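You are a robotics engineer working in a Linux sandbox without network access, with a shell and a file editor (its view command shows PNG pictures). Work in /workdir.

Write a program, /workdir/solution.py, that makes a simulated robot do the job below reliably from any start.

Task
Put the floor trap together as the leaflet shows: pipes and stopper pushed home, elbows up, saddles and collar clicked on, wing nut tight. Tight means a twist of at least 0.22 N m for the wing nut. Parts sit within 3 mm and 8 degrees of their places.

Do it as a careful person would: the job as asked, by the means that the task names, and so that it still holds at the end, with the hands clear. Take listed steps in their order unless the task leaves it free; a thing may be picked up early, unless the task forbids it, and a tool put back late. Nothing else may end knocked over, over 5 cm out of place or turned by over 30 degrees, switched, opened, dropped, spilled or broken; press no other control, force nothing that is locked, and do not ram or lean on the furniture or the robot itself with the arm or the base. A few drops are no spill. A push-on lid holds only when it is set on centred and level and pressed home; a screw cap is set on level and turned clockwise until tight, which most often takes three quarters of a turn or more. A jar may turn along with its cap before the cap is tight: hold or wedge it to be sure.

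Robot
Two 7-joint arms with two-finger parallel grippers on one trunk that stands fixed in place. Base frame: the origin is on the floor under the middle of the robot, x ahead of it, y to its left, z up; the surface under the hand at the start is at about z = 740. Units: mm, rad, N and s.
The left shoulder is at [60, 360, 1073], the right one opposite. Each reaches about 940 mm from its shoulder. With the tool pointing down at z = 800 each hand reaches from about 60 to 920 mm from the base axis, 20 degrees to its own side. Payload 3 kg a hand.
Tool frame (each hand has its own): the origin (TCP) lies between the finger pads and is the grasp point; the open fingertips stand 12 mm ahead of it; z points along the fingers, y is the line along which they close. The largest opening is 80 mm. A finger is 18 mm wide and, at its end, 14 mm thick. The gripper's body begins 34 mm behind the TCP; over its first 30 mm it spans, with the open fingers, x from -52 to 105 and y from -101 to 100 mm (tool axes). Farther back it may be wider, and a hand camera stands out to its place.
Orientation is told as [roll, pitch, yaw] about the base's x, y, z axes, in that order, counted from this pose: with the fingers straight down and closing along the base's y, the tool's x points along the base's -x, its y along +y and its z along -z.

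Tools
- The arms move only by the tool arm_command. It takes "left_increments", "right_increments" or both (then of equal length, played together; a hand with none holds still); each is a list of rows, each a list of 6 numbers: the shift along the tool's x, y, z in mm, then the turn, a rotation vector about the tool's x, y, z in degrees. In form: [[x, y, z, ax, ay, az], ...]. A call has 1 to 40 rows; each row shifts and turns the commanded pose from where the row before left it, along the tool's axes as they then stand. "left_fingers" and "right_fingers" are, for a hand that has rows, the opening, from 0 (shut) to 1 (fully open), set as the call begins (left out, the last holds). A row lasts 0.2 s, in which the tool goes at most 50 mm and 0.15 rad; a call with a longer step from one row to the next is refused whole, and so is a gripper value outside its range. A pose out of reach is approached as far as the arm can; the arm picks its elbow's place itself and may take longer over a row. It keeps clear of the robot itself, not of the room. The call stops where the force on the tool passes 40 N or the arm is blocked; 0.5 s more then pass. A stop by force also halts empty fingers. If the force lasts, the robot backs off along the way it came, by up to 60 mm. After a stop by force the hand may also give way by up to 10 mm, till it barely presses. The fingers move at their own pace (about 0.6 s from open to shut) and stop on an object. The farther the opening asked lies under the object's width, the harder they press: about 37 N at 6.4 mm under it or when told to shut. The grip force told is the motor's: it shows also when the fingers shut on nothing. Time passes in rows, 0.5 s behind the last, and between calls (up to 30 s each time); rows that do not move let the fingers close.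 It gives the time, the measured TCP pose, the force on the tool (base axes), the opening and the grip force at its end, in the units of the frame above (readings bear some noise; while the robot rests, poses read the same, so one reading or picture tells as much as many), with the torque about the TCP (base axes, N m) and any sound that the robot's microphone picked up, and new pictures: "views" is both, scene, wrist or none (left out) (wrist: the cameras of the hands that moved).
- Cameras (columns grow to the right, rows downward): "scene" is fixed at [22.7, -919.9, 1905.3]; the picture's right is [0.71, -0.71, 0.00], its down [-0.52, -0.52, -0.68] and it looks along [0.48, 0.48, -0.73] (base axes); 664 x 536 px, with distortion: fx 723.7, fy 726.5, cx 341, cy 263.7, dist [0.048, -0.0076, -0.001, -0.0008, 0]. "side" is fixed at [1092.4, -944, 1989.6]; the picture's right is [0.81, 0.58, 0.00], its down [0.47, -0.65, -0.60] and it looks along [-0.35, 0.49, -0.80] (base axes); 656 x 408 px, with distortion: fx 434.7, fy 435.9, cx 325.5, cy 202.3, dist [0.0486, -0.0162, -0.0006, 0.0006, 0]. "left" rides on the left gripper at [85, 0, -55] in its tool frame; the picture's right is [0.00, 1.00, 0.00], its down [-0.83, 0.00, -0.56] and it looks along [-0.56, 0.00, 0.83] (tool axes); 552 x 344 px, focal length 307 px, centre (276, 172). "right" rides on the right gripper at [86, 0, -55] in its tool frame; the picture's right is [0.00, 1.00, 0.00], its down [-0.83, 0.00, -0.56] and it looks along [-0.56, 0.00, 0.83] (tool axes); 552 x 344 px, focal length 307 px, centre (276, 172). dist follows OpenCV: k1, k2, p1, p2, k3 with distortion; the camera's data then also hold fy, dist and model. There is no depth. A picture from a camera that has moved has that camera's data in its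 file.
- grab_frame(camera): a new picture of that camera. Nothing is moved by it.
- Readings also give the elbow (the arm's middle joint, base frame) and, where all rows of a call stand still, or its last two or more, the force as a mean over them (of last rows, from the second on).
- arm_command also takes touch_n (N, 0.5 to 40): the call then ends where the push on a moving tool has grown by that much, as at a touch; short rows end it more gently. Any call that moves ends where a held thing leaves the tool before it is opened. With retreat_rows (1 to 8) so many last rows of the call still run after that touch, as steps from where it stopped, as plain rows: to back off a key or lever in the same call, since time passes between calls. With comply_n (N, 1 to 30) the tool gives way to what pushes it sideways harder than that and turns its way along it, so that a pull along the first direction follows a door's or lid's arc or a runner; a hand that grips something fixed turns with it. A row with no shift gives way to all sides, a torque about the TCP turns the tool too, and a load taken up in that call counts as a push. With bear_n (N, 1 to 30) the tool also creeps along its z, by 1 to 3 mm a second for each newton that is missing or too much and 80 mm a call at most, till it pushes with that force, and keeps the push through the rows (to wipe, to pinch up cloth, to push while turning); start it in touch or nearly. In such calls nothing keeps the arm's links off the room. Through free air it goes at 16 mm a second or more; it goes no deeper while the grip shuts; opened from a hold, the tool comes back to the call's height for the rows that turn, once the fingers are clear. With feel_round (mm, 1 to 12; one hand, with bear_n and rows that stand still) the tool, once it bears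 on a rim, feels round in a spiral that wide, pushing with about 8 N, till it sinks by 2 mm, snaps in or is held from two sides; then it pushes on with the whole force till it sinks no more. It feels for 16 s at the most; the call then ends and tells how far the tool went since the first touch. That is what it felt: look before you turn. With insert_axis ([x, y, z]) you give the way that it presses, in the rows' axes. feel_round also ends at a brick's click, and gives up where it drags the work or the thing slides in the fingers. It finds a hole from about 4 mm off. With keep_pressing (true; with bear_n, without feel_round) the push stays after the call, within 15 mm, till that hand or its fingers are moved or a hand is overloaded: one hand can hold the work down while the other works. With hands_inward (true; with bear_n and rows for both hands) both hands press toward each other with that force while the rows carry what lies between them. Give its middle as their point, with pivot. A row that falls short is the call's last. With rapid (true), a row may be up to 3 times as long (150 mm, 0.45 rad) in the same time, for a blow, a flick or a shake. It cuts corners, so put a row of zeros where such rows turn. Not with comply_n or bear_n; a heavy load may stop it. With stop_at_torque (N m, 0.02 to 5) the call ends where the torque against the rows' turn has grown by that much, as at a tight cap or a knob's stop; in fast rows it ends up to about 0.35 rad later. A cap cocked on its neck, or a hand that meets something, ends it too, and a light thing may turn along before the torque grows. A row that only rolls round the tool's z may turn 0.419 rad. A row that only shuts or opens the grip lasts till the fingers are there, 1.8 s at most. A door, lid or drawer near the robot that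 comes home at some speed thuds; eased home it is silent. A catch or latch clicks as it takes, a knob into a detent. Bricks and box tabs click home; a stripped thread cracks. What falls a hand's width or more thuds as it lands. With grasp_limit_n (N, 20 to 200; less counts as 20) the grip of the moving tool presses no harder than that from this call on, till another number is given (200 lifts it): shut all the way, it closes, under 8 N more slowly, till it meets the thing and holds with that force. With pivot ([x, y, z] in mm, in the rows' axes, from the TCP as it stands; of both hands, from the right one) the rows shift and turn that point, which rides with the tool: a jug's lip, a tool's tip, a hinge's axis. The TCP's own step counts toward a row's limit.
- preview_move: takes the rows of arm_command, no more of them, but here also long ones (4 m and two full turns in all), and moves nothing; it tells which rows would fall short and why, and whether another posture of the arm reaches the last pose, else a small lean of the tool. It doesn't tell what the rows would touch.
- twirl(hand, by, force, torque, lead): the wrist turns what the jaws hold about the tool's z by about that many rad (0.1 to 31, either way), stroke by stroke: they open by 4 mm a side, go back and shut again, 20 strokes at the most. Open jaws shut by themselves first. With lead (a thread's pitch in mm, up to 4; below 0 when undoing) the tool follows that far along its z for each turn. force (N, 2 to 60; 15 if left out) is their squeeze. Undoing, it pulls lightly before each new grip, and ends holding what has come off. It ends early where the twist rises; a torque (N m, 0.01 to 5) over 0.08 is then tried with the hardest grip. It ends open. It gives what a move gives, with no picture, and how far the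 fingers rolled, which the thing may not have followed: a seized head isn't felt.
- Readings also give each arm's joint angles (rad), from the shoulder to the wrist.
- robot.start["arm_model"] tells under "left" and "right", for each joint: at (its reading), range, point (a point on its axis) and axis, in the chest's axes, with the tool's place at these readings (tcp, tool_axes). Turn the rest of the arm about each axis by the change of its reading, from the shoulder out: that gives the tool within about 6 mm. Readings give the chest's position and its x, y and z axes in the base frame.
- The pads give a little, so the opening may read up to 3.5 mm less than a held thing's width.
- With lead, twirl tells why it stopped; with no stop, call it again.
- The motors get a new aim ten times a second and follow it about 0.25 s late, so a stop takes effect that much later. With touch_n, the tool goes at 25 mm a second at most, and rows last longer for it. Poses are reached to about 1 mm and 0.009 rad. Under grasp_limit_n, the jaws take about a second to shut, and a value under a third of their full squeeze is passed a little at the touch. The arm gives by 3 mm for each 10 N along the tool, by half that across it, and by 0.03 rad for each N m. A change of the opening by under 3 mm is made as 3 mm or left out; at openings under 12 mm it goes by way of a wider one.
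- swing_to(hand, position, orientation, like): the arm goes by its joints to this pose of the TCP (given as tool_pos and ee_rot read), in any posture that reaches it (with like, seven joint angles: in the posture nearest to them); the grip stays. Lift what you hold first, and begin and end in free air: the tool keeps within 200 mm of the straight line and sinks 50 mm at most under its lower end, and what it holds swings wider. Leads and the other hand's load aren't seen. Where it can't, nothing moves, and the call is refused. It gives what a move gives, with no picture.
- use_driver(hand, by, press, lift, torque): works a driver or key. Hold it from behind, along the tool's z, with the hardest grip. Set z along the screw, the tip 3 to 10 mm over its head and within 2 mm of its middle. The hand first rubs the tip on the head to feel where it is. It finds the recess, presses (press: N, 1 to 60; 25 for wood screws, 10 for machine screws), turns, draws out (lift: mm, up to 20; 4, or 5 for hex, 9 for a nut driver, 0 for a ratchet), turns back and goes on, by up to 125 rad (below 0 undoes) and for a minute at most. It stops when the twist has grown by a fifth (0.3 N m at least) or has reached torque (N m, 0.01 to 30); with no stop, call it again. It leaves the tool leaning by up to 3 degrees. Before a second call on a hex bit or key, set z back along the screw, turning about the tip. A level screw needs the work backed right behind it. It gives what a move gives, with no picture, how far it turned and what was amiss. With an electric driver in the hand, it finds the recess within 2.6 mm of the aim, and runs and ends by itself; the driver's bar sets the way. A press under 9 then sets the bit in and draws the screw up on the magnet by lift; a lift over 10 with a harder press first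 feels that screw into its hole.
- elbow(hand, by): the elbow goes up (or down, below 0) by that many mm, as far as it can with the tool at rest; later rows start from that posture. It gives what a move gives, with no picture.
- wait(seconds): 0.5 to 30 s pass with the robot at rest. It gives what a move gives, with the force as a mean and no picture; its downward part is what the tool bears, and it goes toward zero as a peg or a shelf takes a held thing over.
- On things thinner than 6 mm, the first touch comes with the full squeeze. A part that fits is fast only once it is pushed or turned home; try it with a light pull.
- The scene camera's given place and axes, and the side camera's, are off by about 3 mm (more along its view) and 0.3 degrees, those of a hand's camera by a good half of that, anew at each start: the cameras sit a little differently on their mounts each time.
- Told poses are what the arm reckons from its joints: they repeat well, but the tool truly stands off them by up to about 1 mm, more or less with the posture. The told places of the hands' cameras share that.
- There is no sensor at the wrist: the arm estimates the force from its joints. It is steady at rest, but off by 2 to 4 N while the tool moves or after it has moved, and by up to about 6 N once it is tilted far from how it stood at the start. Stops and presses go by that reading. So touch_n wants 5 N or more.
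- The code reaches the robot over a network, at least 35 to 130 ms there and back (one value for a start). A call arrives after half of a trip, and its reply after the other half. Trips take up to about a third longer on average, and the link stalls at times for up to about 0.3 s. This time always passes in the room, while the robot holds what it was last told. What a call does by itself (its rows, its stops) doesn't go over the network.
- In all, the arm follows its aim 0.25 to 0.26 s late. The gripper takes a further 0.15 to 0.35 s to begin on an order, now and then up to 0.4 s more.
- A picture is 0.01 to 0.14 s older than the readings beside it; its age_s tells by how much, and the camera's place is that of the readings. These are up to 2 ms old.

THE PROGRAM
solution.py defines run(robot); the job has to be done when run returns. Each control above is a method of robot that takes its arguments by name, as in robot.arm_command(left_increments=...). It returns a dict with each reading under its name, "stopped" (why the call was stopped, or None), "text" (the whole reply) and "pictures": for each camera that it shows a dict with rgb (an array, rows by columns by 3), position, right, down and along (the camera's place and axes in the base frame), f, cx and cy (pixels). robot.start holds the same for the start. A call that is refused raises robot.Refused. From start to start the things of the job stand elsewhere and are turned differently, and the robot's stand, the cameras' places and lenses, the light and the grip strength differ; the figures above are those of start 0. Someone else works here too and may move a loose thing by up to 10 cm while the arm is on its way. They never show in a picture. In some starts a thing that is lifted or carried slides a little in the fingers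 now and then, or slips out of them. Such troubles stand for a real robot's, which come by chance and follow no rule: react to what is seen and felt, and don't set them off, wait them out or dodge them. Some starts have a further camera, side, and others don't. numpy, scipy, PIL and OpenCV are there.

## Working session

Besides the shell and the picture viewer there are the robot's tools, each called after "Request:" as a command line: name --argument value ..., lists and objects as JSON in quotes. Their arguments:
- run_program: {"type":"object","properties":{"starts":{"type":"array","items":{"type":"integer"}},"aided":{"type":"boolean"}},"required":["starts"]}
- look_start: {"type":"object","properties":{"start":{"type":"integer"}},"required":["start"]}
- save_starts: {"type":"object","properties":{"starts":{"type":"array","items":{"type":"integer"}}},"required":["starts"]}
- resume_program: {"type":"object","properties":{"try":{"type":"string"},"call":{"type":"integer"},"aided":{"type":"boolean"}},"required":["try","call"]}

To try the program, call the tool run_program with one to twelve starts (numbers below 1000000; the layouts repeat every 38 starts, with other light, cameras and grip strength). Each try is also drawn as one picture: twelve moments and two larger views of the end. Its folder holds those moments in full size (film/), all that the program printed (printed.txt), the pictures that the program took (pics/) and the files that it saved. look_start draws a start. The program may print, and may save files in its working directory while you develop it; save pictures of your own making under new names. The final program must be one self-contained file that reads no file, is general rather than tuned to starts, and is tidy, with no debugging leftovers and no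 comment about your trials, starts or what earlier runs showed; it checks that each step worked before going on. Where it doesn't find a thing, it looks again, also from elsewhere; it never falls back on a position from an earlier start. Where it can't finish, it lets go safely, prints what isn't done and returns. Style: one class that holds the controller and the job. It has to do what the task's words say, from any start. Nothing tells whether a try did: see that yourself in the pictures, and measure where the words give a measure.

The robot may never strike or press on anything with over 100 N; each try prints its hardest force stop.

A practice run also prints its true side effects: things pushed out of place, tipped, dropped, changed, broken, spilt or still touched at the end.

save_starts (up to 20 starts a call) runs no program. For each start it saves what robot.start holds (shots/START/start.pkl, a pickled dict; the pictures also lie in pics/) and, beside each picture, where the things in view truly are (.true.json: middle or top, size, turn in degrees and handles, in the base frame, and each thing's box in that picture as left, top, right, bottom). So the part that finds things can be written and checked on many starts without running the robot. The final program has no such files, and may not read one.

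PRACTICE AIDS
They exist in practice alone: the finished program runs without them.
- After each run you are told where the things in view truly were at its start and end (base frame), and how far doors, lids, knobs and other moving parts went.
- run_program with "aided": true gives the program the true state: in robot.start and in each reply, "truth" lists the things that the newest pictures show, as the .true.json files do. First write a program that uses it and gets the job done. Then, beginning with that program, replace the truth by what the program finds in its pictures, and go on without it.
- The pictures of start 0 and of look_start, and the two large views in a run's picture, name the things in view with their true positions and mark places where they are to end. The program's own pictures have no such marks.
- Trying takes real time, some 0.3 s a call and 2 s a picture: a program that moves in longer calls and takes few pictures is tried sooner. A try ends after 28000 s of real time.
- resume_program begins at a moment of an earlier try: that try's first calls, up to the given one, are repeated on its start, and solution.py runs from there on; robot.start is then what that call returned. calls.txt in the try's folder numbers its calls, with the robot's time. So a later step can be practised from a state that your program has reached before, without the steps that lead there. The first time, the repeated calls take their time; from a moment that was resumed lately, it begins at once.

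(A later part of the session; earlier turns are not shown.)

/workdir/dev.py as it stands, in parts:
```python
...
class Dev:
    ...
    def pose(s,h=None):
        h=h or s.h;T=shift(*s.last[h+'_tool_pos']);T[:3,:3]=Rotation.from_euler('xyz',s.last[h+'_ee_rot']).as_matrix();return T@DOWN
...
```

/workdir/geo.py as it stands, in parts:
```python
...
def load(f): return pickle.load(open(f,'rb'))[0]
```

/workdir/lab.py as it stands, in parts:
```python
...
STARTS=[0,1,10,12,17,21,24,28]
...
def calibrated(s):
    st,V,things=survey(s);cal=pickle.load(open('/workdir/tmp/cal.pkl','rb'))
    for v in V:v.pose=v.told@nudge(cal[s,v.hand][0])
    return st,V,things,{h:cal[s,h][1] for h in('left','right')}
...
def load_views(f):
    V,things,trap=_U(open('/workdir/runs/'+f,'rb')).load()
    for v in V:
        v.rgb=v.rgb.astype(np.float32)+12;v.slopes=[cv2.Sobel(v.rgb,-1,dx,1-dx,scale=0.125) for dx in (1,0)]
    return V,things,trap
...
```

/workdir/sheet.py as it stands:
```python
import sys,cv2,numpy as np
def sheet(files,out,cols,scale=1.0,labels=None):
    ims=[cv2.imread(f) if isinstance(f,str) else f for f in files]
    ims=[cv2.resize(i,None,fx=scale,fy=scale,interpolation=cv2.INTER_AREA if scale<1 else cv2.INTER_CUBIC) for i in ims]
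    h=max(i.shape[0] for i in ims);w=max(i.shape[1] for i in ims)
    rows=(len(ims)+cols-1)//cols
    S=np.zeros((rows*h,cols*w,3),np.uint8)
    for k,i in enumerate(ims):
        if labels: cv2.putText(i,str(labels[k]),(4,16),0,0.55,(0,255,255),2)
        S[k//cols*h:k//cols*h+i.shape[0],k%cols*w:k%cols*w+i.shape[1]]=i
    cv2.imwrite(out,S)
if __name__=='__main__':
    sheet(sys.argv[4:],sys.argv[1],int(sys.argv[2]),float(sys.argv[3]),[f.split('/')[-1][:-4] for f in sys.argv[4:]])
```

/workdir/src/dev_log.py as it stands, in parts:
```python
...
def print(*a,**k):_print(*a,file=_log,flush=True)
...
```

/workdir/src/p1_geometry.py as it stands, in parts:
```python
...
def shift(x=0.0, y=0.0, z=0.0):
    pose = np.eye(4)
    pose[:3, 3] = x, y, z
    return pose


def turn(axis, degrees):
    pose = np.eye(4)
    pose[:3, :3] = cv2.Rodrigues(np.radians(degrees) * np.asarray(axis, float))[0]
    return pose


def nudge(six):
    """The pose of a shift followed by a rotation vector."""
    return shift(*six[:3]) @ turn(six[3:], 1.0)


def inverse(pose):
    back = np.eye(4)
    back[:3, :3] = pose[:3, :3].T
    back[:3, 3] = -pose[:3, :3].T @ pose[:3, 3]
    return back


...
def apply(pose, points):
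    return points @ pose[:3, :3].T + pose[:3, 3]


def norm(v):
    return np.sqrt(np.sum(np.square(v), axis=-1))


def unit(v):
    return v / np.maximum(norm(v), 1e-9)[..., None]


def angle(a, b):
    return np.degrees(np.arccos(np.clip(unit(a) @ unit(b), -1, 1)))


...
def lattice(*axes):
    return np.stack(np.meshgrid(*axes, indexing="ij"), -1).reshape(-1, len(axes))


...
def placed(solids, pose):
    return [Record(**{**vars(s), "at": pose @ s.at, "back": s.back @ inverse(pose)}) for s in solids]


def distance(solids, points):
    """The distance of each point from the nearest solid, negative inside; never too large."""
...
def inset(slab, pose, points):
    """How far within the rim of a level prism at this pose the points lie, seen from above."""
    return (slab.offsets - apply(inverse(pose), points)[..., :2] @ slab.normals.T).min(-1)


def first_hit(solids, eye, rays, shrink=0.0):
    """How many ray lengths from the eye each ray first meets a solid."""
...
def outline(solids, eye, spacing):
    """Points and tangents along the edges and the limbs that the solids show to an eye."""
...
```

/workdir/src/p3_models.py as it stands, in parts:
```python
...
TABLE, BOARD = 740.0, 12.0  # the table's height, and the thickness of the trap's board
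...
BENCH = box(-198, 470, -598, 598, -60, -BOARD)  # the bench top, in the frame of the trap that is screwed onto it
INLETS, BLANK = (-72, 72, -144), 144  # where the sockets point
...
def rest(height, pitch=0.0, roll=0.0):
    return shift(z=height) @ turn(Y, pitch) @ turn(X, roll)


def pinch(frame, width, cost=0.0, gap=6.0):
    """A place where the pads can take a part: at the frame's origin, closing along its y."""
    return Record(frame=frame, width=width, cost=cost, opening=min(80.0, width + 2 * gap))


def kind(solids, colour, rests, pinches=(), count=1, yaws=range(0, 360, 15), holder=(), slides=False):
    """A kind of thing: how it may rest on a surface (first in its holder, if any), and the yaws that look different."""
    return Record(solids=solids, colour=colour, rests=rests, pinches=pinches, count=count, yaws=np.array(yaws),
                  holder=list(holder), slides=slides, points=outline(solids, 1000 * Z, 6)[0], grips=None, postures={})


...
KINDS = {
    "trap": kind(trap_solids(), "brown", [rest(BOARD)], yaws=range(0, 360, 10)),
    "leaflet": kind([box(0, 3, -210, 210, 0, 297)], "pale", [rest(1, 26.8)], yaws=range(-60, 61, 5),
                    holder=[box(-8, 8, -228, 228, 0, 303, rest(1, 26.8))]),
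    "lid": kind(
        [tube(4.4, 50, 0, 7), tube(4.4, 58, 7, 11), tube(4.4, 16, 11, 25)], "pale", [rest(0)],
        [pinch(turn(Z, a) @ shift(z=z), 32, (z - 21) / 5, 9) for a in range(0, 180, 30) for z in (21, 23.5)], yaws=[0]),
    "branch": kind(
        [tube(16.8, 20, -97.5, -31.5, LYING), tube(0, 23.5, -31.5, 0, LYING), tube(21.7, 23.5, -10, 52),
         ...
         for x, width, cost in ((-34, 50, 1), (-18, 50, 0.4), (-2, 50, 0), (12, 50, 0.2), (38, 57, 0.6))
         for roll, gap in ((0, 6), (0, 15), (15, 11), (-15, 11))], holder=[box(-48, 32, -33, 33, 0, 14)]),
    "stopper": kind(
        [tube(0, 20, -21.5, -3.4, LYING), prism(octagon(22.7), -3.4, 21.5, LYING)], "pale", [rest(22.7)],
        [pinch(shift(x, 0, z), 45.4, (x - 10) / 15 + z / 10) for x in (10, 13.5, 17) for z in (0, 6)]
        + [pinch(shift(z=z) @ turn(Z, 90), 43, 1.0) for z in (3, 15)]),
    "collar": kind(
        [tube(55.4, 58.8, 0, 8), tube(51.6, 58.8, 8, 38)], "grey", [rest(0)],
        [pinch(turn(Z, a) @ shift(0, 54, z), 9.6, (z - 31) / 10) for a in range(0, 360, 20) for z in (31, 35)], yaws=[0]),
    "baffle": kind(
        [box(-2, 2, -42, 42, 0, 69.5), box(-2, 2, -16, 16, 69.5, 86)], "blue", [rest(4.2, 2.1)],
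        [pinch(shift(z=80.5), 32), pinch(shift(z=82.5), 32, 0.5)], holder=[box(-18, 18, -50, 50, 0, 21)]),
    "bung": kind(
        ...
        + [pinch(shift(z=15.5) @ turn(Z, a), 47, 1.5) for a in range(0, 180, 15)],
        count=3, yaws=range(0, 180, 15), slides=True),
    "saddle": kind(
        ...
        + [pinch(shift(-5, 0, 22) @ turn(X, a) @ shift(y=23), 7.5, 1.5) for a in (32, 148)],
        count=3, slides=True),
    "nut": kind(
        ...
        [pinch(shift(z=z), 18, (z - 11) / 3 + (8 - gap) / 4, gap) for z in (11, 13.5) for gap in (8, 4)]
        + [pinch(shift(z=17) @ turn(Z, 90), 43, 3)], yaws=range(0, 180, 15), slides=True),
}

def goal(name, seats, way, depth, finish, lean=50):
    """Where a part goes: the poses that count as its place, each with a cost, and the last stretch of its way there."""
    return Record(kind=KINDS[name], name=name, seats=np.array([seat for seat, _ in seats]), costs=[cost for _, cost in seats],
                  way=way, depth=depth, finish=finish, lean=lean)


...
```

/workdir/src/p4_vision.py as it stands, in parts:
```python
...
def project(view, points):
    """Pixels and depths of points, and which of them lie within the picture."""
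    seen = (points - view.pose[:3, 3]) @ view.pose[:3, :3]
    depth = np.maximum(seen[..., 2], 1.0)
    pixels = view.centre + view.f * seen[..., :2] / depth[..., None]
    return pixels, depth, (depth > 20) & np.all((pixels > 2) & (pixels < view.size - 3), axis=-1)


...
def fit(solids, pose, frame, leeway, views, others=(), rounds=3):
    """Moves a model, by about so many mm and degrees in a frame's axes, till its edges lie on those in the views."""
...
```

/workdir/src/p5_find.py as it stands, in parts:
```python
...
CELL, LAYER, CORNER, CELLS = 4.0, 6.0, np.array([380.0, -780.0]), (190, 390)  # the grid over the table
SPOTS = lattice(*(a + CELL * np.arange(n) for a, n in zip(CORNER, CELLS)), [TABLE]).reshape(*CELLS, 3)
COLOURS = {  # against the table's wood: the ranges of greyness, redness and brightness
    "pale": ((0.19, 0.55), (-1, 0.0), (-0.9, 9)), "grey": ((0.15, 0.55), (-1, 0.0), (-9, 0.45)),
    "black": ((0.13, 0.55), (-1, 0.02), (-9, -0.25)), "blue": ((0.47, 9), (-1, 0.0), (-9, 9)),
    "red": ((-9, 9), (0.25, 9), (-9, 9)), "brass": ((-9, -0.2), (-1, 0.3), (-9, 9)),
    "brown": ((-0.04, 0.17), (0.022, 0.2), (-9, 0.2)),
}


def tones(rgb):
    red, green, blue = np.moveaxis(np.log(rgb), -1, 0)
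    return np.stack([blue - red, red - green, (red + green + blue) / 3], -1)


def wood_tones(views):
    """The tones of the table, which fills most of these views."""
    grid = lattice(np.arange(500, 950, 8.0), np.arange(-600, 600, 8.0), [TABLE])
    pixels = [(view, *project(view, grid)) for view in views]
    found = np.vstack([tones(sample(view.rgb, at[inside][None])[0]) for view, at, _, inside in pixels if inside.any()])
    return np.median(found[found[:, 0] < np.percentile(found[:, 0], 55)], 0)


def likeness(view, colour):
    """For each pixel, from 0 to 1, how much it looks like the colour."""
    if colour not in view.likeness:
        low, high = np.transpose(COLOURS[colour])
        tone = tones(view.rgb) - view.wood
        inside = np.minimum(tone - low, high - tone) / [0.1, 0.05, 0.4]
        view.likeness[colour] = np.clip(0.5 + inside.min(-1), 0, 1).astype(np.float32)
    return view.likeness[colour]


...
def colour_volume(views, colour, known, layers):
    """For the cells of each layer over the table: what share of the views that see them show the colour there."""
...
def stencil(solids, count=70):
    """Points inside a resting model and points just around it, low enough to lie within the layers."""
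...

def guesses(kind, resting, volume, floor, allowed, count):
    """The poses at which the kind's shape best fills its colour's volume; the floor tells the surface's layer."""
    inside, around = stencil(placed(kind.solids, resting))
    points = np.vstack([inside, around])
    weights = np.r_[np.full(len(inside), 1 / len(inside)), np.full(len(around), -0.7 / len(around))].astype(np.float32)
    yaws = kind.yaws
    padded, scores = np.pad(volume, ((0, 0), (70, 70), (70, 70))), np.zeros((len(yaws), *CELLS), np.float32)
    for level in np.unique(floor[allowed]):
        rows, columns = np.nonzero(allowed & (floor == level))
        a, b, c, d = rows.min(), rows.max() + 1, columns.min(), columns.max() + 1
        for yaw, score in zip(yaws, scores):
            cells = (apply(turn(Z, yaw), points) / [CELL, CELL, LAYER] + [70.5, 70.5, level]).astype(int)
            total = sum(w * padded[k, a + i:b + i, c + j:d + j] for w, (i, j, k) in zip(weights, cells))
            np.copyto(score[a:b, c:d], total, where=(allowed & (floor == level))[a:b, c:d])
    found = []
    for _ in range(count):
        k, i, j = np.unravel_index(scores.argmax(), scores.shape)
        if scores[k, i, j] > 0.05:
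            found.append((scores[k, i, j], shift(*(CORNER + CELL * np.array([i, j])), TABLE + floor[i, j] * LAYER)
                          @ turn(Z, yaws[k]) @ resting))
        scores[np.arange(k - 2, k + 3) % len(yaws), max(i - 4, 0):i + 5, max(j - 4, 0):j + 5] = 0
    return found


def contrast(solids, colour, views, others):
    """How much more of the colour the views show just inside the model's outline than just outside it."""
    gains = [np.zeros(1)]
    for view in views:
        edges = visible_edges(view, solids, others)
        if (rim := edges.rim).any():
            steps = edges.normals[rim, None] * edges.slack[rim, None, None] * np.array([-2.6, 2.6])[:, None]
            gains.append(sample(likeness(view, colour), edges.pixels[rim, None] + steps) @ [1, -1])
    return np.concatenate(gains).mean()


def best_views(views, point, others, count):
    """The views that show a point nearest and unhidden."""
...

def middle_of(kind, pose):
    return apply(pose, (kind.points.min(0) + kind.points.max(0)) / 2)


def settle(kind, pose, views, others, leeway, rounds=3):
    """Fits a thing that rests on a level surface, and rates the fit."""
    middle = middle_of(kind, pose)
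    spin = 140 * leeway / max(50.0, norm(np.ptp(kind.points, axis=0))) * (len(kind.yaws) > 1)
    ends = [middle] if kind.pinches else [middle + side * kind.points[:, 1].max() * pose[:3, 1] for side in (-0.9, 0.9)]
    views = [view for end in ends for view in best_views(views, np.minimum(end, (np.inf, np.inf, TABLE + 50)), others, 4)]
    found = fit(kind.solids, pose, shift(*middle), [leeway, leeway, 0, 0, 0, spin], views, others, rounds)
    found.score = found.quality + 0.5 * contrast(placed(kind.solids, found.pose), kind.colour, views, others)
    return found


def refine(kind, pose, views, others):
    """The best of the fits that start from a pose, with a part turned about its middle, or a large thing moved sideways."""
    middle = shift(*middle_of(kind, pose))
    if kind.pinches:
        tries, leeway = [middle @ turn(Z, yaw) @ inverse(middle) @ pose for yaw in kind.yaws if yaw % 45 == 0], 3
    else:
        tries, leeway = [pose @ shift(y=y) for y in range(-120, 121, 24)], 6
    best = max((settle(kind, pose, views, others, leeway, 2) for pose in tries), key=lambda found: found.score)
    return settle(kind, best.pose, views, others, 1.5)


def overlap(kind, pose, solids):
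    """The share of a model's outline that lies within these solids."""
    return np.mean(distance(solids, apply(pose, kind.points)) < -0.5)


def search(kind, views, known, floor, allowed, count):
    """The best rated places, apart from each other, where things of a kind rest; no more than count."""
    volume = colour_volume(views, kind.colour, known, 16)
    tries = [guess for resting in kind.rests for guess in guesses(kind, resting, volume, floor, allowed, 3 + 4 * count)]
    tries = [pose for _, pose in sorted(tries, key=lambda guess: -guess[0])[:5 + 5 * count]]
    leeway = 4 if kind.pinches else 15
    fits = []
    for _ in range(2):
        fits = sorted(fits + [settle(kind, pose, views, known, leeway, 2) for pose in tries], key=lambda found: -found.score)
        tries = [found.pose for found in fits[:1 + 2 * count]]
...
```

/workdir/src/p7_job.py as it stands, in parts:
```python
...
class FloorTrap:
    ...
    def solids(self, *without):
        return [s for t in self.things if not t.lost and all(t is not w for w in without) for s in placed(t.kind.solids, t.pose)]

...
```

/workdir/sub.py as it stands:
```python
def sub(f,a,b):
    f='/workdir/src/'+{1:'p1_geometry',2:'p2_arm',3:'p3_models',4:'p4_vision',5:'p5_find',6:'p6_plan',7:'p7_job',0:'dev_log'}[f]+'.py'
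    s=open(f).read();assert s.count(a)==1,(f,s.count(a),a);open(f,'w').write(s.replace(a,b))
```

View /workdir/tmp/a.png

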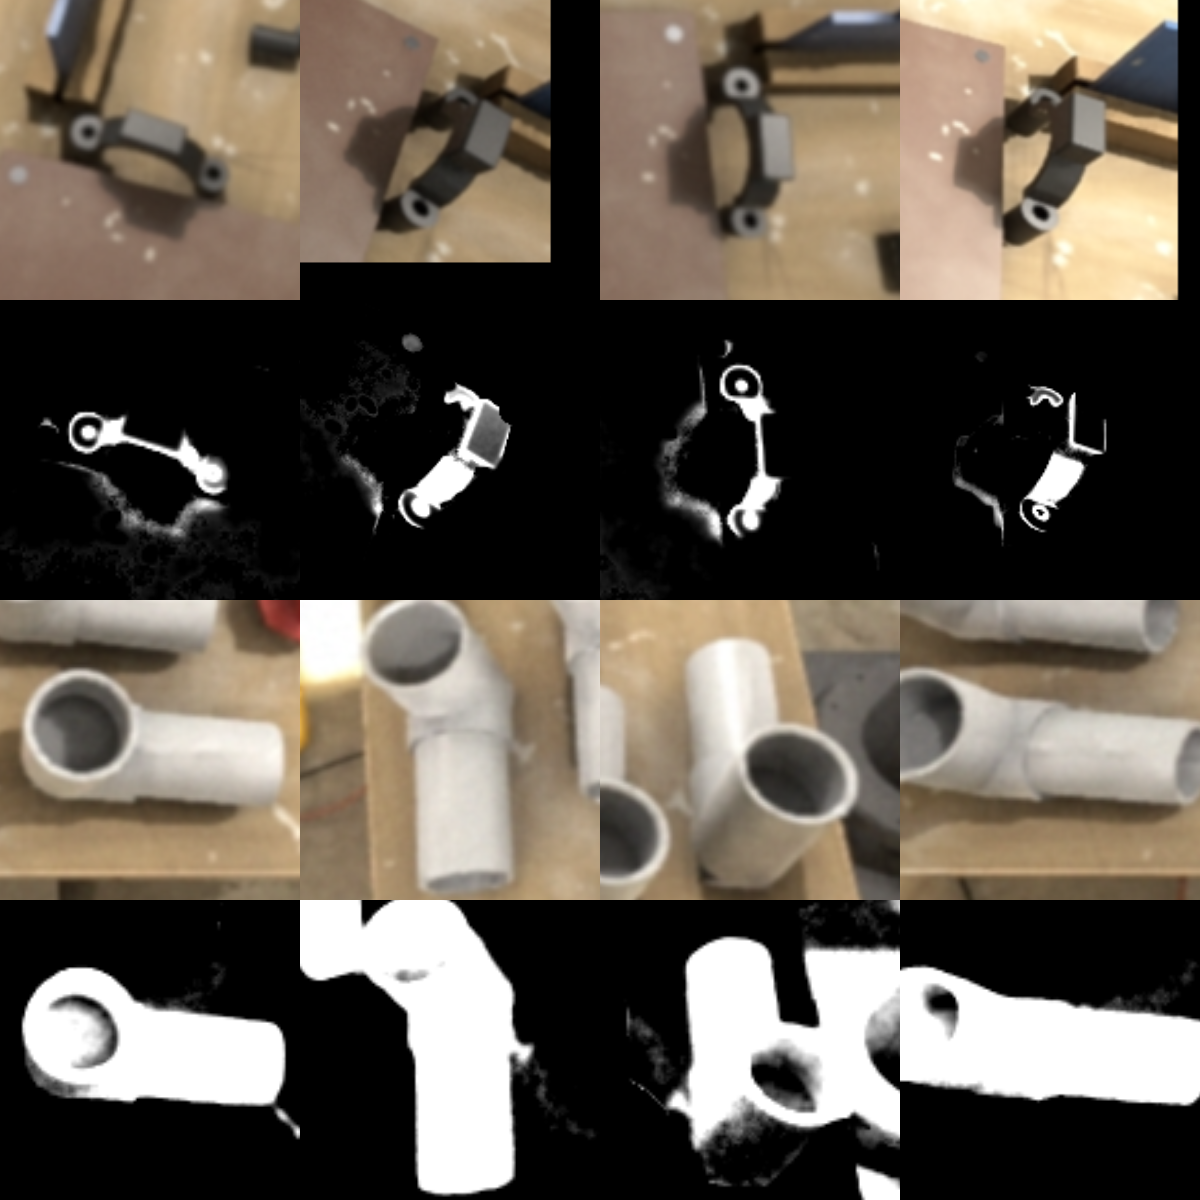

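```bash
cd /workdir; export OMP_NUM_THREADS=1; cat > t23.py <<'E'
from lab import *
parts=pickle.load(open('tmp/parts.pkl','rb'))
sets=[]
for s in STARTS:
    st,V,things,T=calibrated(s)
    for h in('left','right'):
        w=wood_tones([v for v in V if v.hand==h and v.tag[0]=='s'])
        for v in V:
            if v.hand==h:v.wood=w;v.pose=T['right']@inverse(T[h])@v.pose
    sets.append((V,[(n,P) for n,P in parts[s] if n!='trap'],T['right']))
for f,ex in(('022_start8/views_98.pkl',[shift(679,-287,740)@turn(Z,90),shift(493,-275,740)@turn(Z,75)]),('022_start5/views_98.pkl',[])):
    V,things,trap=load_views(f);L=[(t.name,t.pose) for t in things if not t.lost and (t.pose[0,3]<1050)]
    L+=[('saddle',settle(KINDS['saddle'],P,V,[],3).pose) for P in ex];sets.append((V,L,trap))
pickle.dump([([Record(**{**vars(v),'rgb':(v.rgb-12).round().clip(0,255).astype(np.uint8),'slopes':None,'likeness':{}}) for v in V],L,trap) for V,L,trap in sets],open('tmp/sets.pkl','wb'))
FG=[];BG=[]
for V,L,trap in sets:
    fg=[];bg=[]
    for n,P in L:
        if n!='saddle':continue
        oth=placed(KINDS['trap'].solids[1:],trap)+[s for m,Q in L if Q is not P for s in placed(KINDS[m].solids,Q)];sol=placed(KINDS[n].solids,P);c=middle_of(KINDS[n],P)
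        for v in best_views(V,c,oth,4):
            px,d,_=project(v,c);r=80*v.f/d;U=(px+np.random.uniform(-r,r,(2500,2))).round().astype(int);U=U[np.all((U>=0)&(U<v.size),1)]
            rays=np.c_[(U-v.centre)/v.f,np.ones(len(U))]@v.pose[:3,:3].T;e=v.pose[:3,3]
            a=first_hit(sol,e,rays,1.0);b=first_hit(sol,e,rays,-3);o=first_hit(oth+v.fingers,e,rays,-3);t=tones(v.rgb[U[:,1],U[:,0]])-v.wood
            on=inset(BENCH,trap,e+rays*((740-e[2])/rays[:,2])[:,None])>3
            fg.append(t[a<o]);bg.append(t[np.isinf(b)&np.isinf(o)&on])
    FG.append(np.vstack(fg));BG.append(np.vstack(bg))
pickle.dump((FG,BG),open('tmp/tones.pkl','wb'))
ims=[]
for fg,bg in zip(FG,BG):
    im=np.full((240,240,3),255,np.uint8)
    for T,col in((bg[::2],(0,160,255)),(fg,(0,0,0))):
        x=((T[:,0]+.4)*200).astype(int).clip(0,239);y=((0.7-T[:,2])*80).astype(int).clip(0,239);im[y,x]=col
    im[:,80]=(255,0,0);im[56]=(255,0,0);im[:,120]=(0,200,0);im[136]=(0,200,0);ims.append(im)
cv2.imwrite('tmp/a.png',np.vstack([np.hstack(ims[:5]),np.hstack(ims[5:])]))
E
python3 t23.py
```

```text
(no output)
```

View /workdir/tmp/a.png

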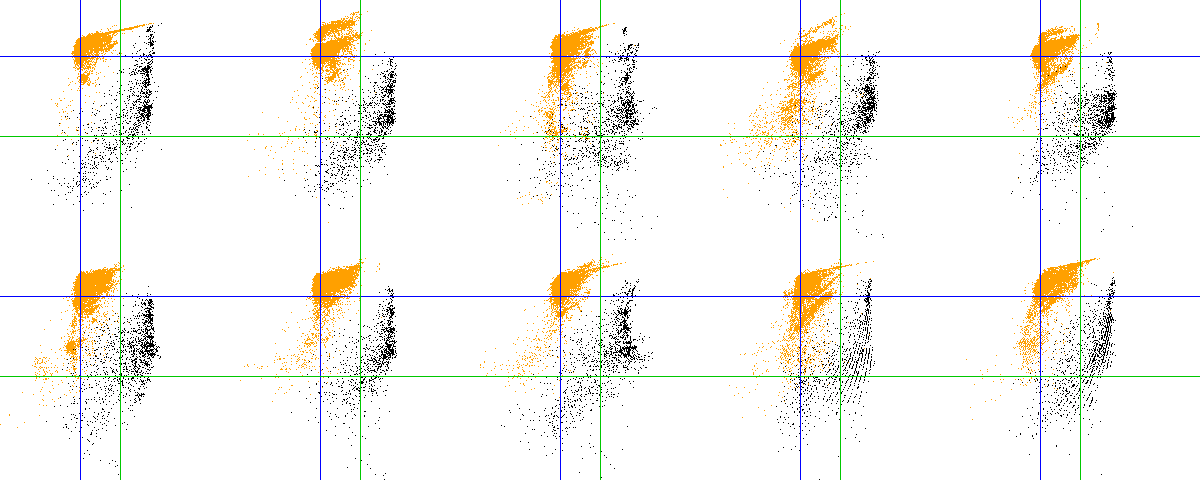

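```bash
cd /workdir; cp -r src tmp/src_022; cat > e1.py <<'E'
from sub import sub
import re
# ---- geometry
sub(1,'''def nudge(six):''','''def turns(axis, step):
    return np.array([turn(axis, degrees) for degrees in range(0, 360, step)])


def nudge(six):''')
# ---- models
sub(3,'''def kind(solids, colour, rests, pinches=(), count=1, yaws=range(0, 360, 15), holder=(), slides=False):
    """A kind of thing: how it may rest on a surface (first in its holder, if any), and the yaws that look different."""
    return Record(solids=solids, colour=colour, rests=rests, pinches=pinches, count=count, yaws=np.array(yaws),
                  holder=list(holder), slides=slides, points=outline(solids, 1000 * Z, 6)[0], grips=None, postures={})
''','''def kind(solids, colour, rests, pinches=(), count=1, yaws=range(0, 360, 15), twins=turns(Z, 360), holder=(), slides=False):
    """A kind of thing. It rests on a surface in one of these ways, of which the first is in its holder, if it has one;
    these yaws make it look different there, and the twins are the turns that leave it alike."""
    return Record(solids=solids, colour=colour, rests=np.array(rests), pinches=pinches, count=count, yaws=np.array(yaws),
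                  twins=twins, holder=list(holder), slides=slides, points=outline(solids, 1000 * Z, 6)[0], grips=None,
                  postures={})
''')
sub(3,'for z in (21, 23.5)], yaws=[0]),','for z in (21, 23.5)],\n        yaws=[0], twins=turns(Z, 10)),')
sub(3,'(15, 11), (-15, 11))], holder=','(15, 11), (-15, 11))],\n        twins=turns(X, 5), holder=')
sub(3,'''        + [pinch(shift(z=z) @ turn(Z, 90), 43, 1.0) for z in (3, 15)]),''','''        + [pinch(shift(z=z) @ turn(Z, 90), 43, 1.0) for z in (3, 15)] + [pinch(shift(4), 45.4, 3)], twins=turns(X, 45)),''')
sub(3,'for z in (31, 35)], yaws=[0]),','for z in (31, 35)],\n        yaws=[0], twins=turns(Z, 10)),')
sub(3,'''        [pinch(shift(z=80.5), 32), pinch(shift(z=82.5), 32, 0.5)], holder=''','''        [pinch(shift(z=80.5), 32), pinch(shift(z=82.5), 32, 0.5)] + [pinch(shift(x, 0, 81), 32, 4) for x in (8.5, -8.5)],
        twins=turns(Z, 180), holder=''')
sub(3,'count=3, yaws=range(0, 180, 15), slides=True),','count=3, yaws=range(0, 180, 15), twins=turns(Z, 180), slides=True),')
sub(3,'        count=3, slides=True),','        count=3, twins=turns(Z, 180), slides=True),')
sub(3,'43, 3)], yaws=range(0, 180, 15), slides=True),','43, 3)], yaws=range(0, 180, 15), twins=turns(Z, 180), slides=True),')
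s=open('src/p3_models.py').read();s=s[:s.index('def goal(')]+'''def middle_of(kind, pose):
    return apply(pose, (kind.points.min(0) + kind.points.max(0)) / 2)


def nearest_twin(kind, pose, other):
    """Of the poses in which a part looks as in this one, the one that is turned least against another."""
    poses = pose @ kind.twins
    return poses[np.sum(poses[:, :3, :3] * other[:3, :3], (1, 2)).argmax()]


def off_rest(kind, poses):
    """By how many degrees a part in each of these poses is tilted against its nearest way of resting."""
    return np.degrees(np.arccos(np.clip(poses[..., 2, :3] @ kind.rests[:, 2, :3].T, -1, 1))).min(-1)


def lie(kind, up):
    """The pose in which a part stands over the origin with this direction of its own upwards."""
    pose = turn(unit(np.cross(up, Z) + 1e-6 * X), angle(up, Z))
    return shift(*-middle_of(kind, pose)[:2], -apply(pose, kind.points)[:, 2].min()) @ pose


def tumbles(kind):
    """Poses that stand for all the ways in which a fallen part may lie."""
    ups = list(kind.rests[:, 2, :3])
    for up in unit(np.array(sorted(lattice(*[range(-3, 4)] * 3), key=norm)[1:])):
        if angle(np.vstack(np.array(ups) @ kind.twins[:, :3, :3]), up).min() > 18:
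            ups.append(up)
    return [lie(kind, up) for up in ups]


def goal(name, seats, way, depth, force, anvil, spread=0, snaps=False, lean=50, drop=0):
    """Where a part goes: the poses that count as its place, each with a cost, and the last stretch of its way there.
    It takes a push of up to this force; fingertips, this far spread, can press on it at the anvil. It drops the rest."""
    return Record(kind=KINDS[name], name=name, seats=np.array([seat for seat, _ in seats]), costs=[cost for _, cost in seats],
                  way=way, depth=depth, force=force, anvil=np.array(anvil), spread=spread, snaps=snaps, lean=lean, drop=drop)


def upright(name, place, step, depth, force, anvil, **more):
    return goal(name, [(place @ yaw, 0) for yaw in turns(Z, step)], -Z, depth, force, anvil, **more)


def socket(name, bearing, radius, height, depth, back, rolls=(0,), spread=0):
    place = turn(Z, bearing) @ shift(radius, 0, height)
    seats = [(place @ turn(X, roll), abs(roll) / 60) for roll in rolls]
    return goal(name, seats, -place[:3, 0], depth, 34, back * X, spread, snaps=True)


def leaflet_steps():
    """The goals in the leaflet's order, in the trap's frame."""
    return [
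        upright("baffle", shift(24, 0, 56), 180, 49, 0, 86 * Z, lean=85, drop=21),
        socket("outlet", 0, 109, 62, 26, 50, range(-40, 41, 10), spread=42),
        socket("stopper", BLANK, 80.5, 25, 22, 21.5, (0, 15, -15)),
        *(socket("branch", a, 156.5, 25.6, 22, 23.5) for a in INLETS),
        *(upright("saddle", turn(Z, a) @ shift(103, 0, 3), 180, 20, 34, 57.6 * Z, snaps=True) for a in INLETS),
        *(upright("bung", turn(Z, a) @ shift(156.5, 0, 63) @ turn(Z, 90 - a), 180, 14, 24, 32.6 * Z) for a in INLETS),
        upright("collar", shift(z=97), 20, 8, 6, (13, 0, 38), spread=80, snaps=True),
        upright("lid", shift(z=128), 30, 42, 12, 25 * Z, spread=16),
        upright("nut", shift(z=161), 30, 9, 6, 21 * Z, lean=1, drop=8),
    ]
''';open('src/p3_models.py','w').write(s)
# ---- find
sub(5,'''COLOURS = {  # against the table's wood: the ranges of greyness, redness and brightness
    "pale": ((0.19, 0.55), (-1, 0.0), (-0.9, 9)), "grey": ((0.15, 0.55), (-1, 0.0), (-9, 0.45)),
    "black": ((0.13, 0.55), (-1, 0.02), (-9, -0.25)), "blue": ((0.47, 9), (-1, 0.0), (-9, 9)),
    "red": ((-9, 9), (0.25, 9), (-9, 9)), "brass": ((-9, -0.2), (-1, 0.3), (-9, 9)),
    "brown": ((-0.04, 0.17), (0.022, 0.2), (-9, 0.2)),
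}
''','''ANY = (-9, 9)
COLOURS = {  # against the table's wood: the ranges of greyness, redness, brightness and gloom
    "pale": ((0.19, 0.55), (-1, 0.0), (-0.9, 9), ANY),
    "grey": ((0.15, 0.55), (-1, 0.0), (-9, 0.45), ANY),
    "black": ((-9, 0.55), (-1, 0.05), (-9, 0.3), (0.25, 9)),
    "blue": ((0.47, 9), (-1, 0.0), ANY, ANY),
    "red": (ANY, (0.25, 9), ANY, ANY),
    "brass": ((-9, -0.2), (-1, 0.3), ANY, ANY),
    "brown": ((-0.04, 0.17), (0.022, 0.2), (-9, 0.2), ANY),
}
''')
sub(5,'''    return np.stack([blue - red, red - green, (red + green + blue) / 3], -1)''','''    brightness = (red + green + blue) / 3
    return np.stack([blue - red, red - green, brightness, blue - red - brightness / 5], -1)''')
sub(5,'[0.1, 0.05, 0.4]','[0.1, 0.05, 0.4, 0.1]')
s=open('src/p5_find.py').read();a=s.index('def guesses(');b=s.index('def contrast(');c=s.index('def middle_of(')
s=s[:a]+'''def guesses(kind, resting, yaws, volume, floor, allowed, count):
    """The poses, on a floor this high over the table, at which the kind's shape best fills its colour's volume."""
    inside, around = stencil(placed(kind.solids, resting))
    points = np.vstack([inside, around])
    weights = np.r_[np.full(len(inside), 1 / len(inside)), np.full(len(around), -0.7 / len(around))].astype(np.float32)
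    rows, columns = np.nonzero(allowed)
    a, b, c, d = rows.min(), rows.max() + 1, columns.min(), columns.max() + 1
    padded, scores = np.pad(volume, ((0, 0), (70, 70), (70, 70))), []
    for yaw in yaws:
        cells = (apply(shift(z=floor) @ turn(Z, yaw), points) / [CELL, CELL, LAYER] + [70.5, 70.5, 0]).astype(int)
        scores.append(sum(w * padded[k, a + i:b + i, c + j:d + j] for w, (i, j, k) in zip(weights, cells)))
    scores, found = np.array(scores) * allowed[a:b, c:d], []
    for _ in range(count):
        k, i, j = np.unravel_index(scores.argmax(), scores.shape)
        if scores[k, i, j] > 0.05:
            found.append((scores[k, i, j], shift(*SPOTS[a + i, c + j] + floor * Z) @ turn(Z, yaws[k]) @ resting))
        scores[np.arange(k - 2, k + 3) % len(yaws), max(i - 4, 0):i + 5, max(j - 4, 0):j + 5] = 0
    return found


'''+s[b:c]+'''def settle(kind, pose, views, others, leeway, rounds=3, tilting=False):
    """Fits a thing that rests on a level surface, or one that may also tilt and rise, and rates the fit."""
    middle = middle_of(kind, pose)
    spin = 140 * leeway / max(50.0, norm(np.ptp(kind.points, axis=0)))
    leeway = [leeway, leeway, 0.5 * leeway * tilting, spin * tilting, spin * tilting, spin * (tilting or len(kind.yaws) > 1)]
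    ends = [middle] if kind.pinches else [middle + side * kind.points[:, 1].max() * pose[:3, 1] for side in (-0.9, 0.9)]
    views = [view for end in ends for view in best_views(views, np.minimum(end, (np.inf, np.inf, TABLE + 50)), others, 4)]
    found = fit(kind.solids, pose, shift(*middle), leeway, views, others, rounds)
    found.score = found.quality + 0.5 * contrast(placed(kind.solids, found.pose), kind.colour, views, others)
    return found


def refine(kind, pose, views, others, tilting=False):
    """The best of the fits that start from a pose, with a part turned about its middle, or a large thing moved sideways."""
    middle = shift(*middle_of(kind, pose))
    if kind.pinches:
        moves = [turn(Z, yaw) for yaw in kind.yaws if yaw % 45 == 0]
        moves += [turn(axis, angle) for axis in pose[:3, :3].T for angle in (25, -25, 90, -90, 180) if tilting]
        tries, leeway = [middle @ move @ inverse(middle) @ pose for move in moves], 3
    else:
        tries, leeway = [pose @ shift(y=y) for y in range(-120, 121, 24)], 6
    best = max((settle(kind, pose, views, others, leeway, 2, tilting) for pose in tries), key=lambda found: found.score)
    return settle(kind, best.pose, views, others, 1.5, 3, tilting)


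def overlap(kind, pose, solids):
    """The share of a model's outline that lies within these solids."""
    return np.mean(distance(solids, apply(pose, kind.points)) < -1.5)


def search(kind, views, known, floors, count=1, fallen=False):
    """The best rated places, apart from each other, where things of a kind rest or, if fallen, lie anyhow.
    The floors tell, for each height over the table, the cells at which a thing may stand at that height."""
    volume = colour_volume(views, kind.colour, known, 16)
    lies, yaws, each = (tumbles(kind), range(0, 360, 15), 2) if fallen else (kind.rests, kind.yaws, 3 + 4 * count)
    tries = [guess for resting in lies for floor, allowed in floors.items() if allowed.any()
             for guess in guesses(kind, resting, yaws, volume, floor, allowed, each)]
    tries = [pose for _, pose in sorted(tries, key=lambda guess: -guess[0])[:6 + 6 * count + 24 * fallen]]
    leeway, fits = 4 if kind.pinches else 15, []
    for _ in range(2):
        fits += [settle(kind, pose, views, known, leeway, 2, fallen) for pose in tries]
        fits.sort(key=lambda found: -found.score)
        tries = [found.pose for found in fits[:1 + 2 * count + 4 * fallen]]
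    places, taken = [], list(known)
    for found in fits:
        apart = all(norm(middle_of(kind, found.pose) - middle_of(kind, other.pose)) > 36 for other in places)
        if len(places) < count and apart and overlap(kind, found.pose, taken) < 0.03:
            places.append(refine(kind, found.pose, views, known, fallen))
            taken += placed(kind.solids, places[-1].pose)
    for view in views:
        view.likeness.clear()
    return places
''';s=s.replace('''turn(axis, angle) for axis in pose[:3, :3].T for angle in''','''turn(axis, by) for axis in pose[:3, :3].T for by in''');open('src/p5_find.py','w').write(s)
E
python3 e1.py; cat > t24.py <<'E'
from lab import *
sets=pickle.load(open('tmp/sets.pkl','rb'))
def floors(trap,allowed=True):
    e=inset(KINDS['trap'].solids[0],trap,SPOTS);allowed=allowed&(inset(BENCH,trap,SPOTS)>0)&(SPOTS[...,0]<1020);return {0:allowed&(e<25),BOARD:allowed&(e>-10)}
def prep(V):
    for v in V:
        if v.slopes is None:v.rgb=v.rgb.astype(np.float32)+12;v.slopes=[cv2.Sobel(v.rgb,-1,dx,1-dx,scale=0.125) for dx in (1,0)]
        if len(v.wood)==3:v.wood=np.r_[v.wood,v.wood[0]-v.wood[2]/5]
if __name__=='__main__':
  for V,L,trap in sets[int(sys.argv[1])::2]:
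    prep(V);line='';known=placed(KINDS['trap'].solids[1:],trap);t0=time.time()
    for n in('leaflet','lid','branch','outlet','stopper','collar','baffle','bung','saddle','nut'):
        k=KINDS[n]
        if n in sys.argv[2:] or len(sys.argv)<3:
            R=search(k,V,known,floors(trap),k.count+1);line+=' | '+n[:3]
            for i,r in enumerate(R):
                e=min(norm(middle_of(k,r.pose)-middle_of(k,Q)) for m,Q in L if m==n);line+=' %s%.2f%s'%('' if i<k.count else '(',r.score,'' if e<3.5 or i>=k.count else '!%.0f'%e)
            known+=[s for r in R[:k.count] for s in placed(k.solids,r.pose)]
        else: known+=[s for m,Q in L if m==n for s in placed(k.solids,Q)]
    print(line,'t %.0f'%(time.time()-t0),flush=True)
    for v in V:v.rgb=v.slopes=None
E
export OMP_NUM_THREADS=1; python3 t24.py 0 > tmp/o0 & python3 t24.py 1 > tmp/o1; wait; cat tmp/o0 tmp/o1
```

```text
 | lea 0.94 (0.94 | lid 1.00 (0.14 | bra 0.81 0.79 0.73 (0.27 | out 0.98 (0.29 | sto 0.90 (0.27 | col 0.81 (0.09 | baf 0.67 (0.20 | bun 0.91 0.86 0.87 (0.07 | sad 0.86 0.78 0.75 (0.22 | nut 0.82 (0.14 t 45
 | lea 0.99 (0.99 | lid 1.16 (0.14 | bra 0.82 0.78 0.73 (0.28 | out 1.00 (0.32 | sto 0.92 (0.17 | col 0.93 (0.20 | baf 0.75 (0.15 | bun 0.97 0.87 0.82 | sad 0.95 0.89 0.71 (0.20 | nut 0.77 (0.20 t 46
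 | lea 1.13 (1.13 | lid 0.88 (0.14 | bra 0.88 0.85 0.83 (0.28 | out 1.07 (0.26 | sto 0.89 (0.12 | col 0.79 (0.24 | baf 0.67 (0.25 | bun 0.94 0.91 0.82 | sad 0.78 0.75 0.71 (0.15 | nut 0.65 (0.23 t 49
 | lea 1.23 (1.23 | lid 1.14 (0.11 | bra 0.91 0.86 0.82 (0.29 | out 1.05 (0.40 | sto 0.91 (0.13 | col 0.94 (0.11 | baf 0.86 (0.31 | bun 0.91 0.86 0.92 | sad 1.00 0.99 0.92 (0.10 | nut 0.94 (0.30 t 46
 | lea 0.95 (0.95 | lid 0.94 (0.13 | bra 0.87 0.81 0.79 (0.28 | out 1.03 (0.34 | sto 0.87 (0.13 | col 0.81 (0.17 | baf 0.70 (0.30 | bun 0.97 0.87 0.77 | sad 0.79 0.57 0.59 (0.23 | nut 0.58 (0.29 t 44
 | lea 0.71!16 (0.84 | lid 1.21 (0.17 | bra 0.79 0.82 0.81 (0.21 | out 1.09 (0.36 | sto 0.96 (0.10 | col 0.95 (0.13 | baf 0.71 (0.25 | bun 0.96 0.89 0.89!4 | sad 0.86 0.81 0.80 (0.18 | nut 0.88 (0.33 t 47
 | lea 0.97 (0.97 | lid 1.21 (0.16 | bra 0.82 0.76 0.74 (0.19 | out 1.04 (0.27 | sto 0.95 (0.07 | col 0.85 (0.13 | baf 0.64 (0.21 | bun 0.90 0.89 0.83 (0.11 | sad 0.94 0.89 0.81 (0.24 | nut 0.83 (0.27 t 46
 | lea 0.92 (0.92 | lid 1.03 (0.16 | bra 0.77 0.76 0.74 (0.18 | out 0.94 (0.23 | sto 0.93 (0.11 | col 0.80 (0.16 | baf 0.62 (0.09 | bun 0.88 0.86 0.74 | sad 0.76 0.73 0.72 (0.16 | nut 0.62 (0.17 t 46
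 | lea 0.86!9 (0.86 | lid 1.10 (0.14 | bra 0.70 0.70 0.68 (0.28 | out 0.88 (0.21 | sto 0.75 (0.24 | col 0.88 (0.35 | baf 0.75 (0.22 | bun 0.92 0.86 0.86 (0.09 | sad 0.96 0.92 0.86 (0.17 | nut 0.88 (0.34 t 42
 | lea 0.97 (0.97 | lid 1.13 (0.14 | bra 0.77 0.76 0.26!94 (0.21 | out 0.96 (0.33 | sto 0.75 (0.16 | col 0.84 (0.13 | baf 0.68 (0.29 | bun 0.92 0.90 0.85 | sad 0.87 0.86 0.77 (0.14 | nut 0.81 (0.27 t 45
```

```bash
cd /workdir; export OMP_NUM_THREADS=1; grep find_lost runs/022_start4/log.txt | head -4; cat > t25.py <<'E'
from t24 import *
for f,n in (('022_start4/views_454.pkl','saddle'),('022_start4/views_498.pkl','saddle'),('022_start1/views_402.pkl',0),('022_start1/views_634.pkl',0),('022_start3/views_184.pkl',0),('022_start6/views_188.pkl',0),('022_start6/views_447.pkl',0),('022_start5/views_517.pkl',0)):
    V,things,trap=load_views(f);prep(V)
    if n: th=[t for t in things if t.lost and t.name==n][0];c=middle_of(th.kind,th.pose)
    else:
        c=V[0].pose@(0,0,330,1);th=min((t for t in things if t.loose),key=lambda t:norm(middle_of(t.kind,t.pose)[:2]-c[:2]));c=c[:3]
    k=th.kind;known=placed(KINDS['trap'].solids[1:],trap)+[s for t in things if not t.lost and t is not th for s in placed(t.kind.solids,t.pose)]
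    line='%s %s %d views %d lies'%(f[9:],th.name,len(V),len(tumbles(k)))
    for fallen in(0,1):
        t0=time.time();R=search(k,V,known,floors(trap,norm(SPOTS-c*(1,1,0)-(0,0,740))<220 if len(V)<6 else True),1,fallen)
        line+=' | '+(' '.join('%.2f %s %s'%(r.score,middle_of(k,r.pose).round(1),r.pose[2,:3]) for r in R))+' t%.0f'%(time.time()-t0)
    print(line,flush=True)
E
python3 t25.py
```

```text
#454 t862 find_lost 4 sadLOST
#498 t950 find_lost 11 sadLOST
#544 t1038 find_lost 12 sadLOST
#583 t1120 find_lost 4 sadLOST
4/views_454.pkl saddle 4 views 38 lies | 0.20 [640.4 363.3 768.8] [0. 0. 1.] t3 | 0.88 [658.3 346.3 769.3] [ 0.  0. -1.] t9
4/views_498.pkl saddle 11 views 38 lies | 0.27 [675.7 329.9 768.8] [0. 0. 1.] t3 | 0.92 [658.5 346.6 769.3] [-0. -0. -1.] t11
1/views_402.pkl saddle 4 views 38 lies | 0.91 [529.3 360.3 768.8] [0. 0. 1.] t3 | 0.90 [529.3 360.4 768.7] [-0.  0.  1.] t9
1/views_634.pkl lid 4 views 9 lies | 1.14 [ 549.7 -339.9  752.5] [0. 0. 1.] t1 | 1.15 [ 549.7 -339.8  752.3] [ 0. -0.  1.] t4
3/views_184.pkl outlet 4 views 10 lies | 1.10 [ 540.  -200.8  779.2] [0.05 0.   1.  ] t2 | 1.11 [ 539.9 -200.8  779.3] [ 0.05 -0.   -1.  ] t6
6/views_188.pkl stopper 4 views 12 lies | 0.92 [846.4 257.6 762.7] [0. 0. 1.] t2 | 0.92 [846.4 257.6 762.7] [ 0. -0.  1.] t5
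6/views_447.pkl saddle 4 views 38 lies | 0.90 [ 573.1 -252.8  747.8] [-1.    0.   -0.02] t3 | 0.90 [ 573.1 -252.8  747.7] [ 1.   -0.   -0.02] t10
5/views_517.pkl saddle 4 views 38 lies | 0.88 [ 548.5 -370.9  747.8] [-1.    0.   -0.02] t3 | 0.89 [ 548.5 -370.8  747.4] [-1.   -0.   -0.02] t10
```

```bash
cd /workdir; for s in 1 3 5 6; do echo == $s; grep screw runs/022_start$s/log.txt | awk '{print}' | sed 's/.*screw . \[[^]]* \([0-9.]*\) *\] F\[[^]]* \(-*[0-9]*\)\] T\([-0-9.]*\) w\([0-9.]*\)\(.*\)/\1 \2 \3 \4\5/' > tmp/o; awk '{printf "%s/%s/%s/%d%s ", substr($1,2),$2,$3,$4,(NF>4?"S":"")}' tmp/o | tr ' ' '\n' | awk -F/ '$4<40||/S/' | tail -24 | tr '\n' ' '; echo; wc -l < tmp/o; done; grep -A8 "TAKE nut" runs/022_start3/log.txt | cut -c1-150;  grep screw runs/022_start3/log.txt | head -3 | cut -c1-200; grep screw runs/022_start3/log.txt | grep row | cut -c1-220
```

```text
== 1
16.8/-2/0.64/30 16.8/-1/0.43/30 16.8/2/0.44/30 16.7/0/0.42/30 16.7/2/0.70/30 16.7/0/0.48/30 16.6/2/0.73/30 16.6/0/0.51/30 16.6/3/0.64/31 16.5/3/0.42/30 16.5/2/0.60/30 16.5/2/0.43/30 16.4/2/0.57/30 16.4/3/0.34/30 16.4/1/0.53/30 16.4/1/0.39/30 16.4/0/0.58/30 16.4/-1/0.43/30 16.3/0/0.72/30 16.3/-1/0.47/30 16.3/0/0.86/30 16.3/-2/0.57/30 16.3/0/1.00/30 16.3/-1/0.69/30 
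75
== 3
18.4/2/-0.07/17 18.1/2/-0.12/17 18.4/3/-0.08/17 17.6/4/-0.21/17 18.2/3/-0.15/17 17.6/5/0.03/17 18.2/6/-0.04/17 17.7/5/-0.03/16 16.8/3/-0.06/30 16.1/3/0.03/30S 16.1/4/0.03/30 16.2/4/0.03/30 16.2/1/0.13/30 16.2/0/0.01/30 16.1/2/0.73/30 16.2/3/0.49/30 16.2/2/0.49/30 16.2/2/0.18/30 16.2/2/0.66/30 16.2/2/0.48/30 16.1/4/0.57/30 16.2/6/0.56/30 16.2/2/0.61/30 16.2/4/0.61/30 
67
== 5
17.5/1/-0.04/17 16.9/0/0.02/16S 16.9/1/0.07/16 16.9/0/-0.04/16 16.8/1/0.17/16 16.8/2/0.02/16 16.8/1/0.36/16 16.8/2/0.22/16 16.8/1/0.35/16 16.8/1/0.18/16 16.8/1/0.44/16 16.8/0/0.35/16 16.8/1/0.44/16 16.8/0/0.32/17 16.8/2/0.55/17 16.8/0/0.50/17 16.8/0/0.43/17 16.8/0/0.24/17 16.8/0/0.48/17 16.8/0/0.32/17 16.8/0/0.37/17 16.8/2/0.31/17 16.8/1/0.85/17 16.8/0/0.66/17 
67
== 6
17.8/-1/-0.06/16 17.3/0/-0.30/16S 17.3/0/0.11/16 17.3/-1/0.06/16 17.4/-1/0.14/16 17.4/-2/0.02/16 17.3/0/0.31/16 17.3/0/0.22/16 17.4/0/0.34/16 17.4/0/0.20/16 17.5/0/0.27/16 17.5/-1/0.16/16 17.5/-1/0.22/16 17.4/0/-0.02/16 17.4/-1/0.56/16 17.4/0/0.38/16 17.4/0/0.53/16 17.4/0/0.19/16 17.4/-1/0.48/17 17.4/0/0.30/17 17.4/0/0.55/17 17.4/0/0.49/17 17.4/0/0.78/17 17.5/-1/0.67/17 
71
#644 t1179 TAKE nut r [ 869. -331.  750.] cost 5.1 w18 lean 10>10 sw [0. 0.] [ 520. -400.  740.]
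   seen [ 0.3 -0.4  0. ] q0.74 w 17.1
   held [0.1 0.1 0.8 0.  0.2 0.2] q 0.74/84 0.74/84
   #658 arm_command r [ 519.8 -399.9  758.2] F[0 0 3] T0.03 w17.1 row 12 (right): F changed by as much as was asked; the commanded pose now lies on th
#661 t1211 TAKE nut r [ 520. -400.  750.] cost 0.1 w18 lean 0>0 sw [0. 0.] home
   seen [ 0.3  0.1 -0.3] q0.72 w 17.1
   held [-0.1  0.   0.   0.  -0.4  0.2] q 0.62/91 0.62/89
   seat [-0.2 -0.1  0.1] q0.75/150
   held [-0.3  0.1  0.2 -0.   0.2 -0.1] q 0.62/86 0.63/92
   seat [ 0.1 -0.1 -0.1] q0.72/136
   #677 enter r [644.6 -79.2 931.7] F[-1  0  5] T-0.14 w17.1  
   ahead 3.5
   push False calls 5 F [-3.2 -3.2 11.8] ahead -0.2
   #683 screw r [644.7 -79.1 927.9] F[-2 -4 11] T-0.22 w17.1  
   #684 screw r [644.7 -79.1 927.9] F[-1  0  4] T-0.22 w58.1  
   #685 screw r [645.  -78.1 924.4] F[-3  0  2] T-0.09 w58.1  
   #735 screw r [644.2 -78.9 916.1] F[-1  1  3] T0.03 w30.4 row 5 (right): the torque grew by the amount asked 
```

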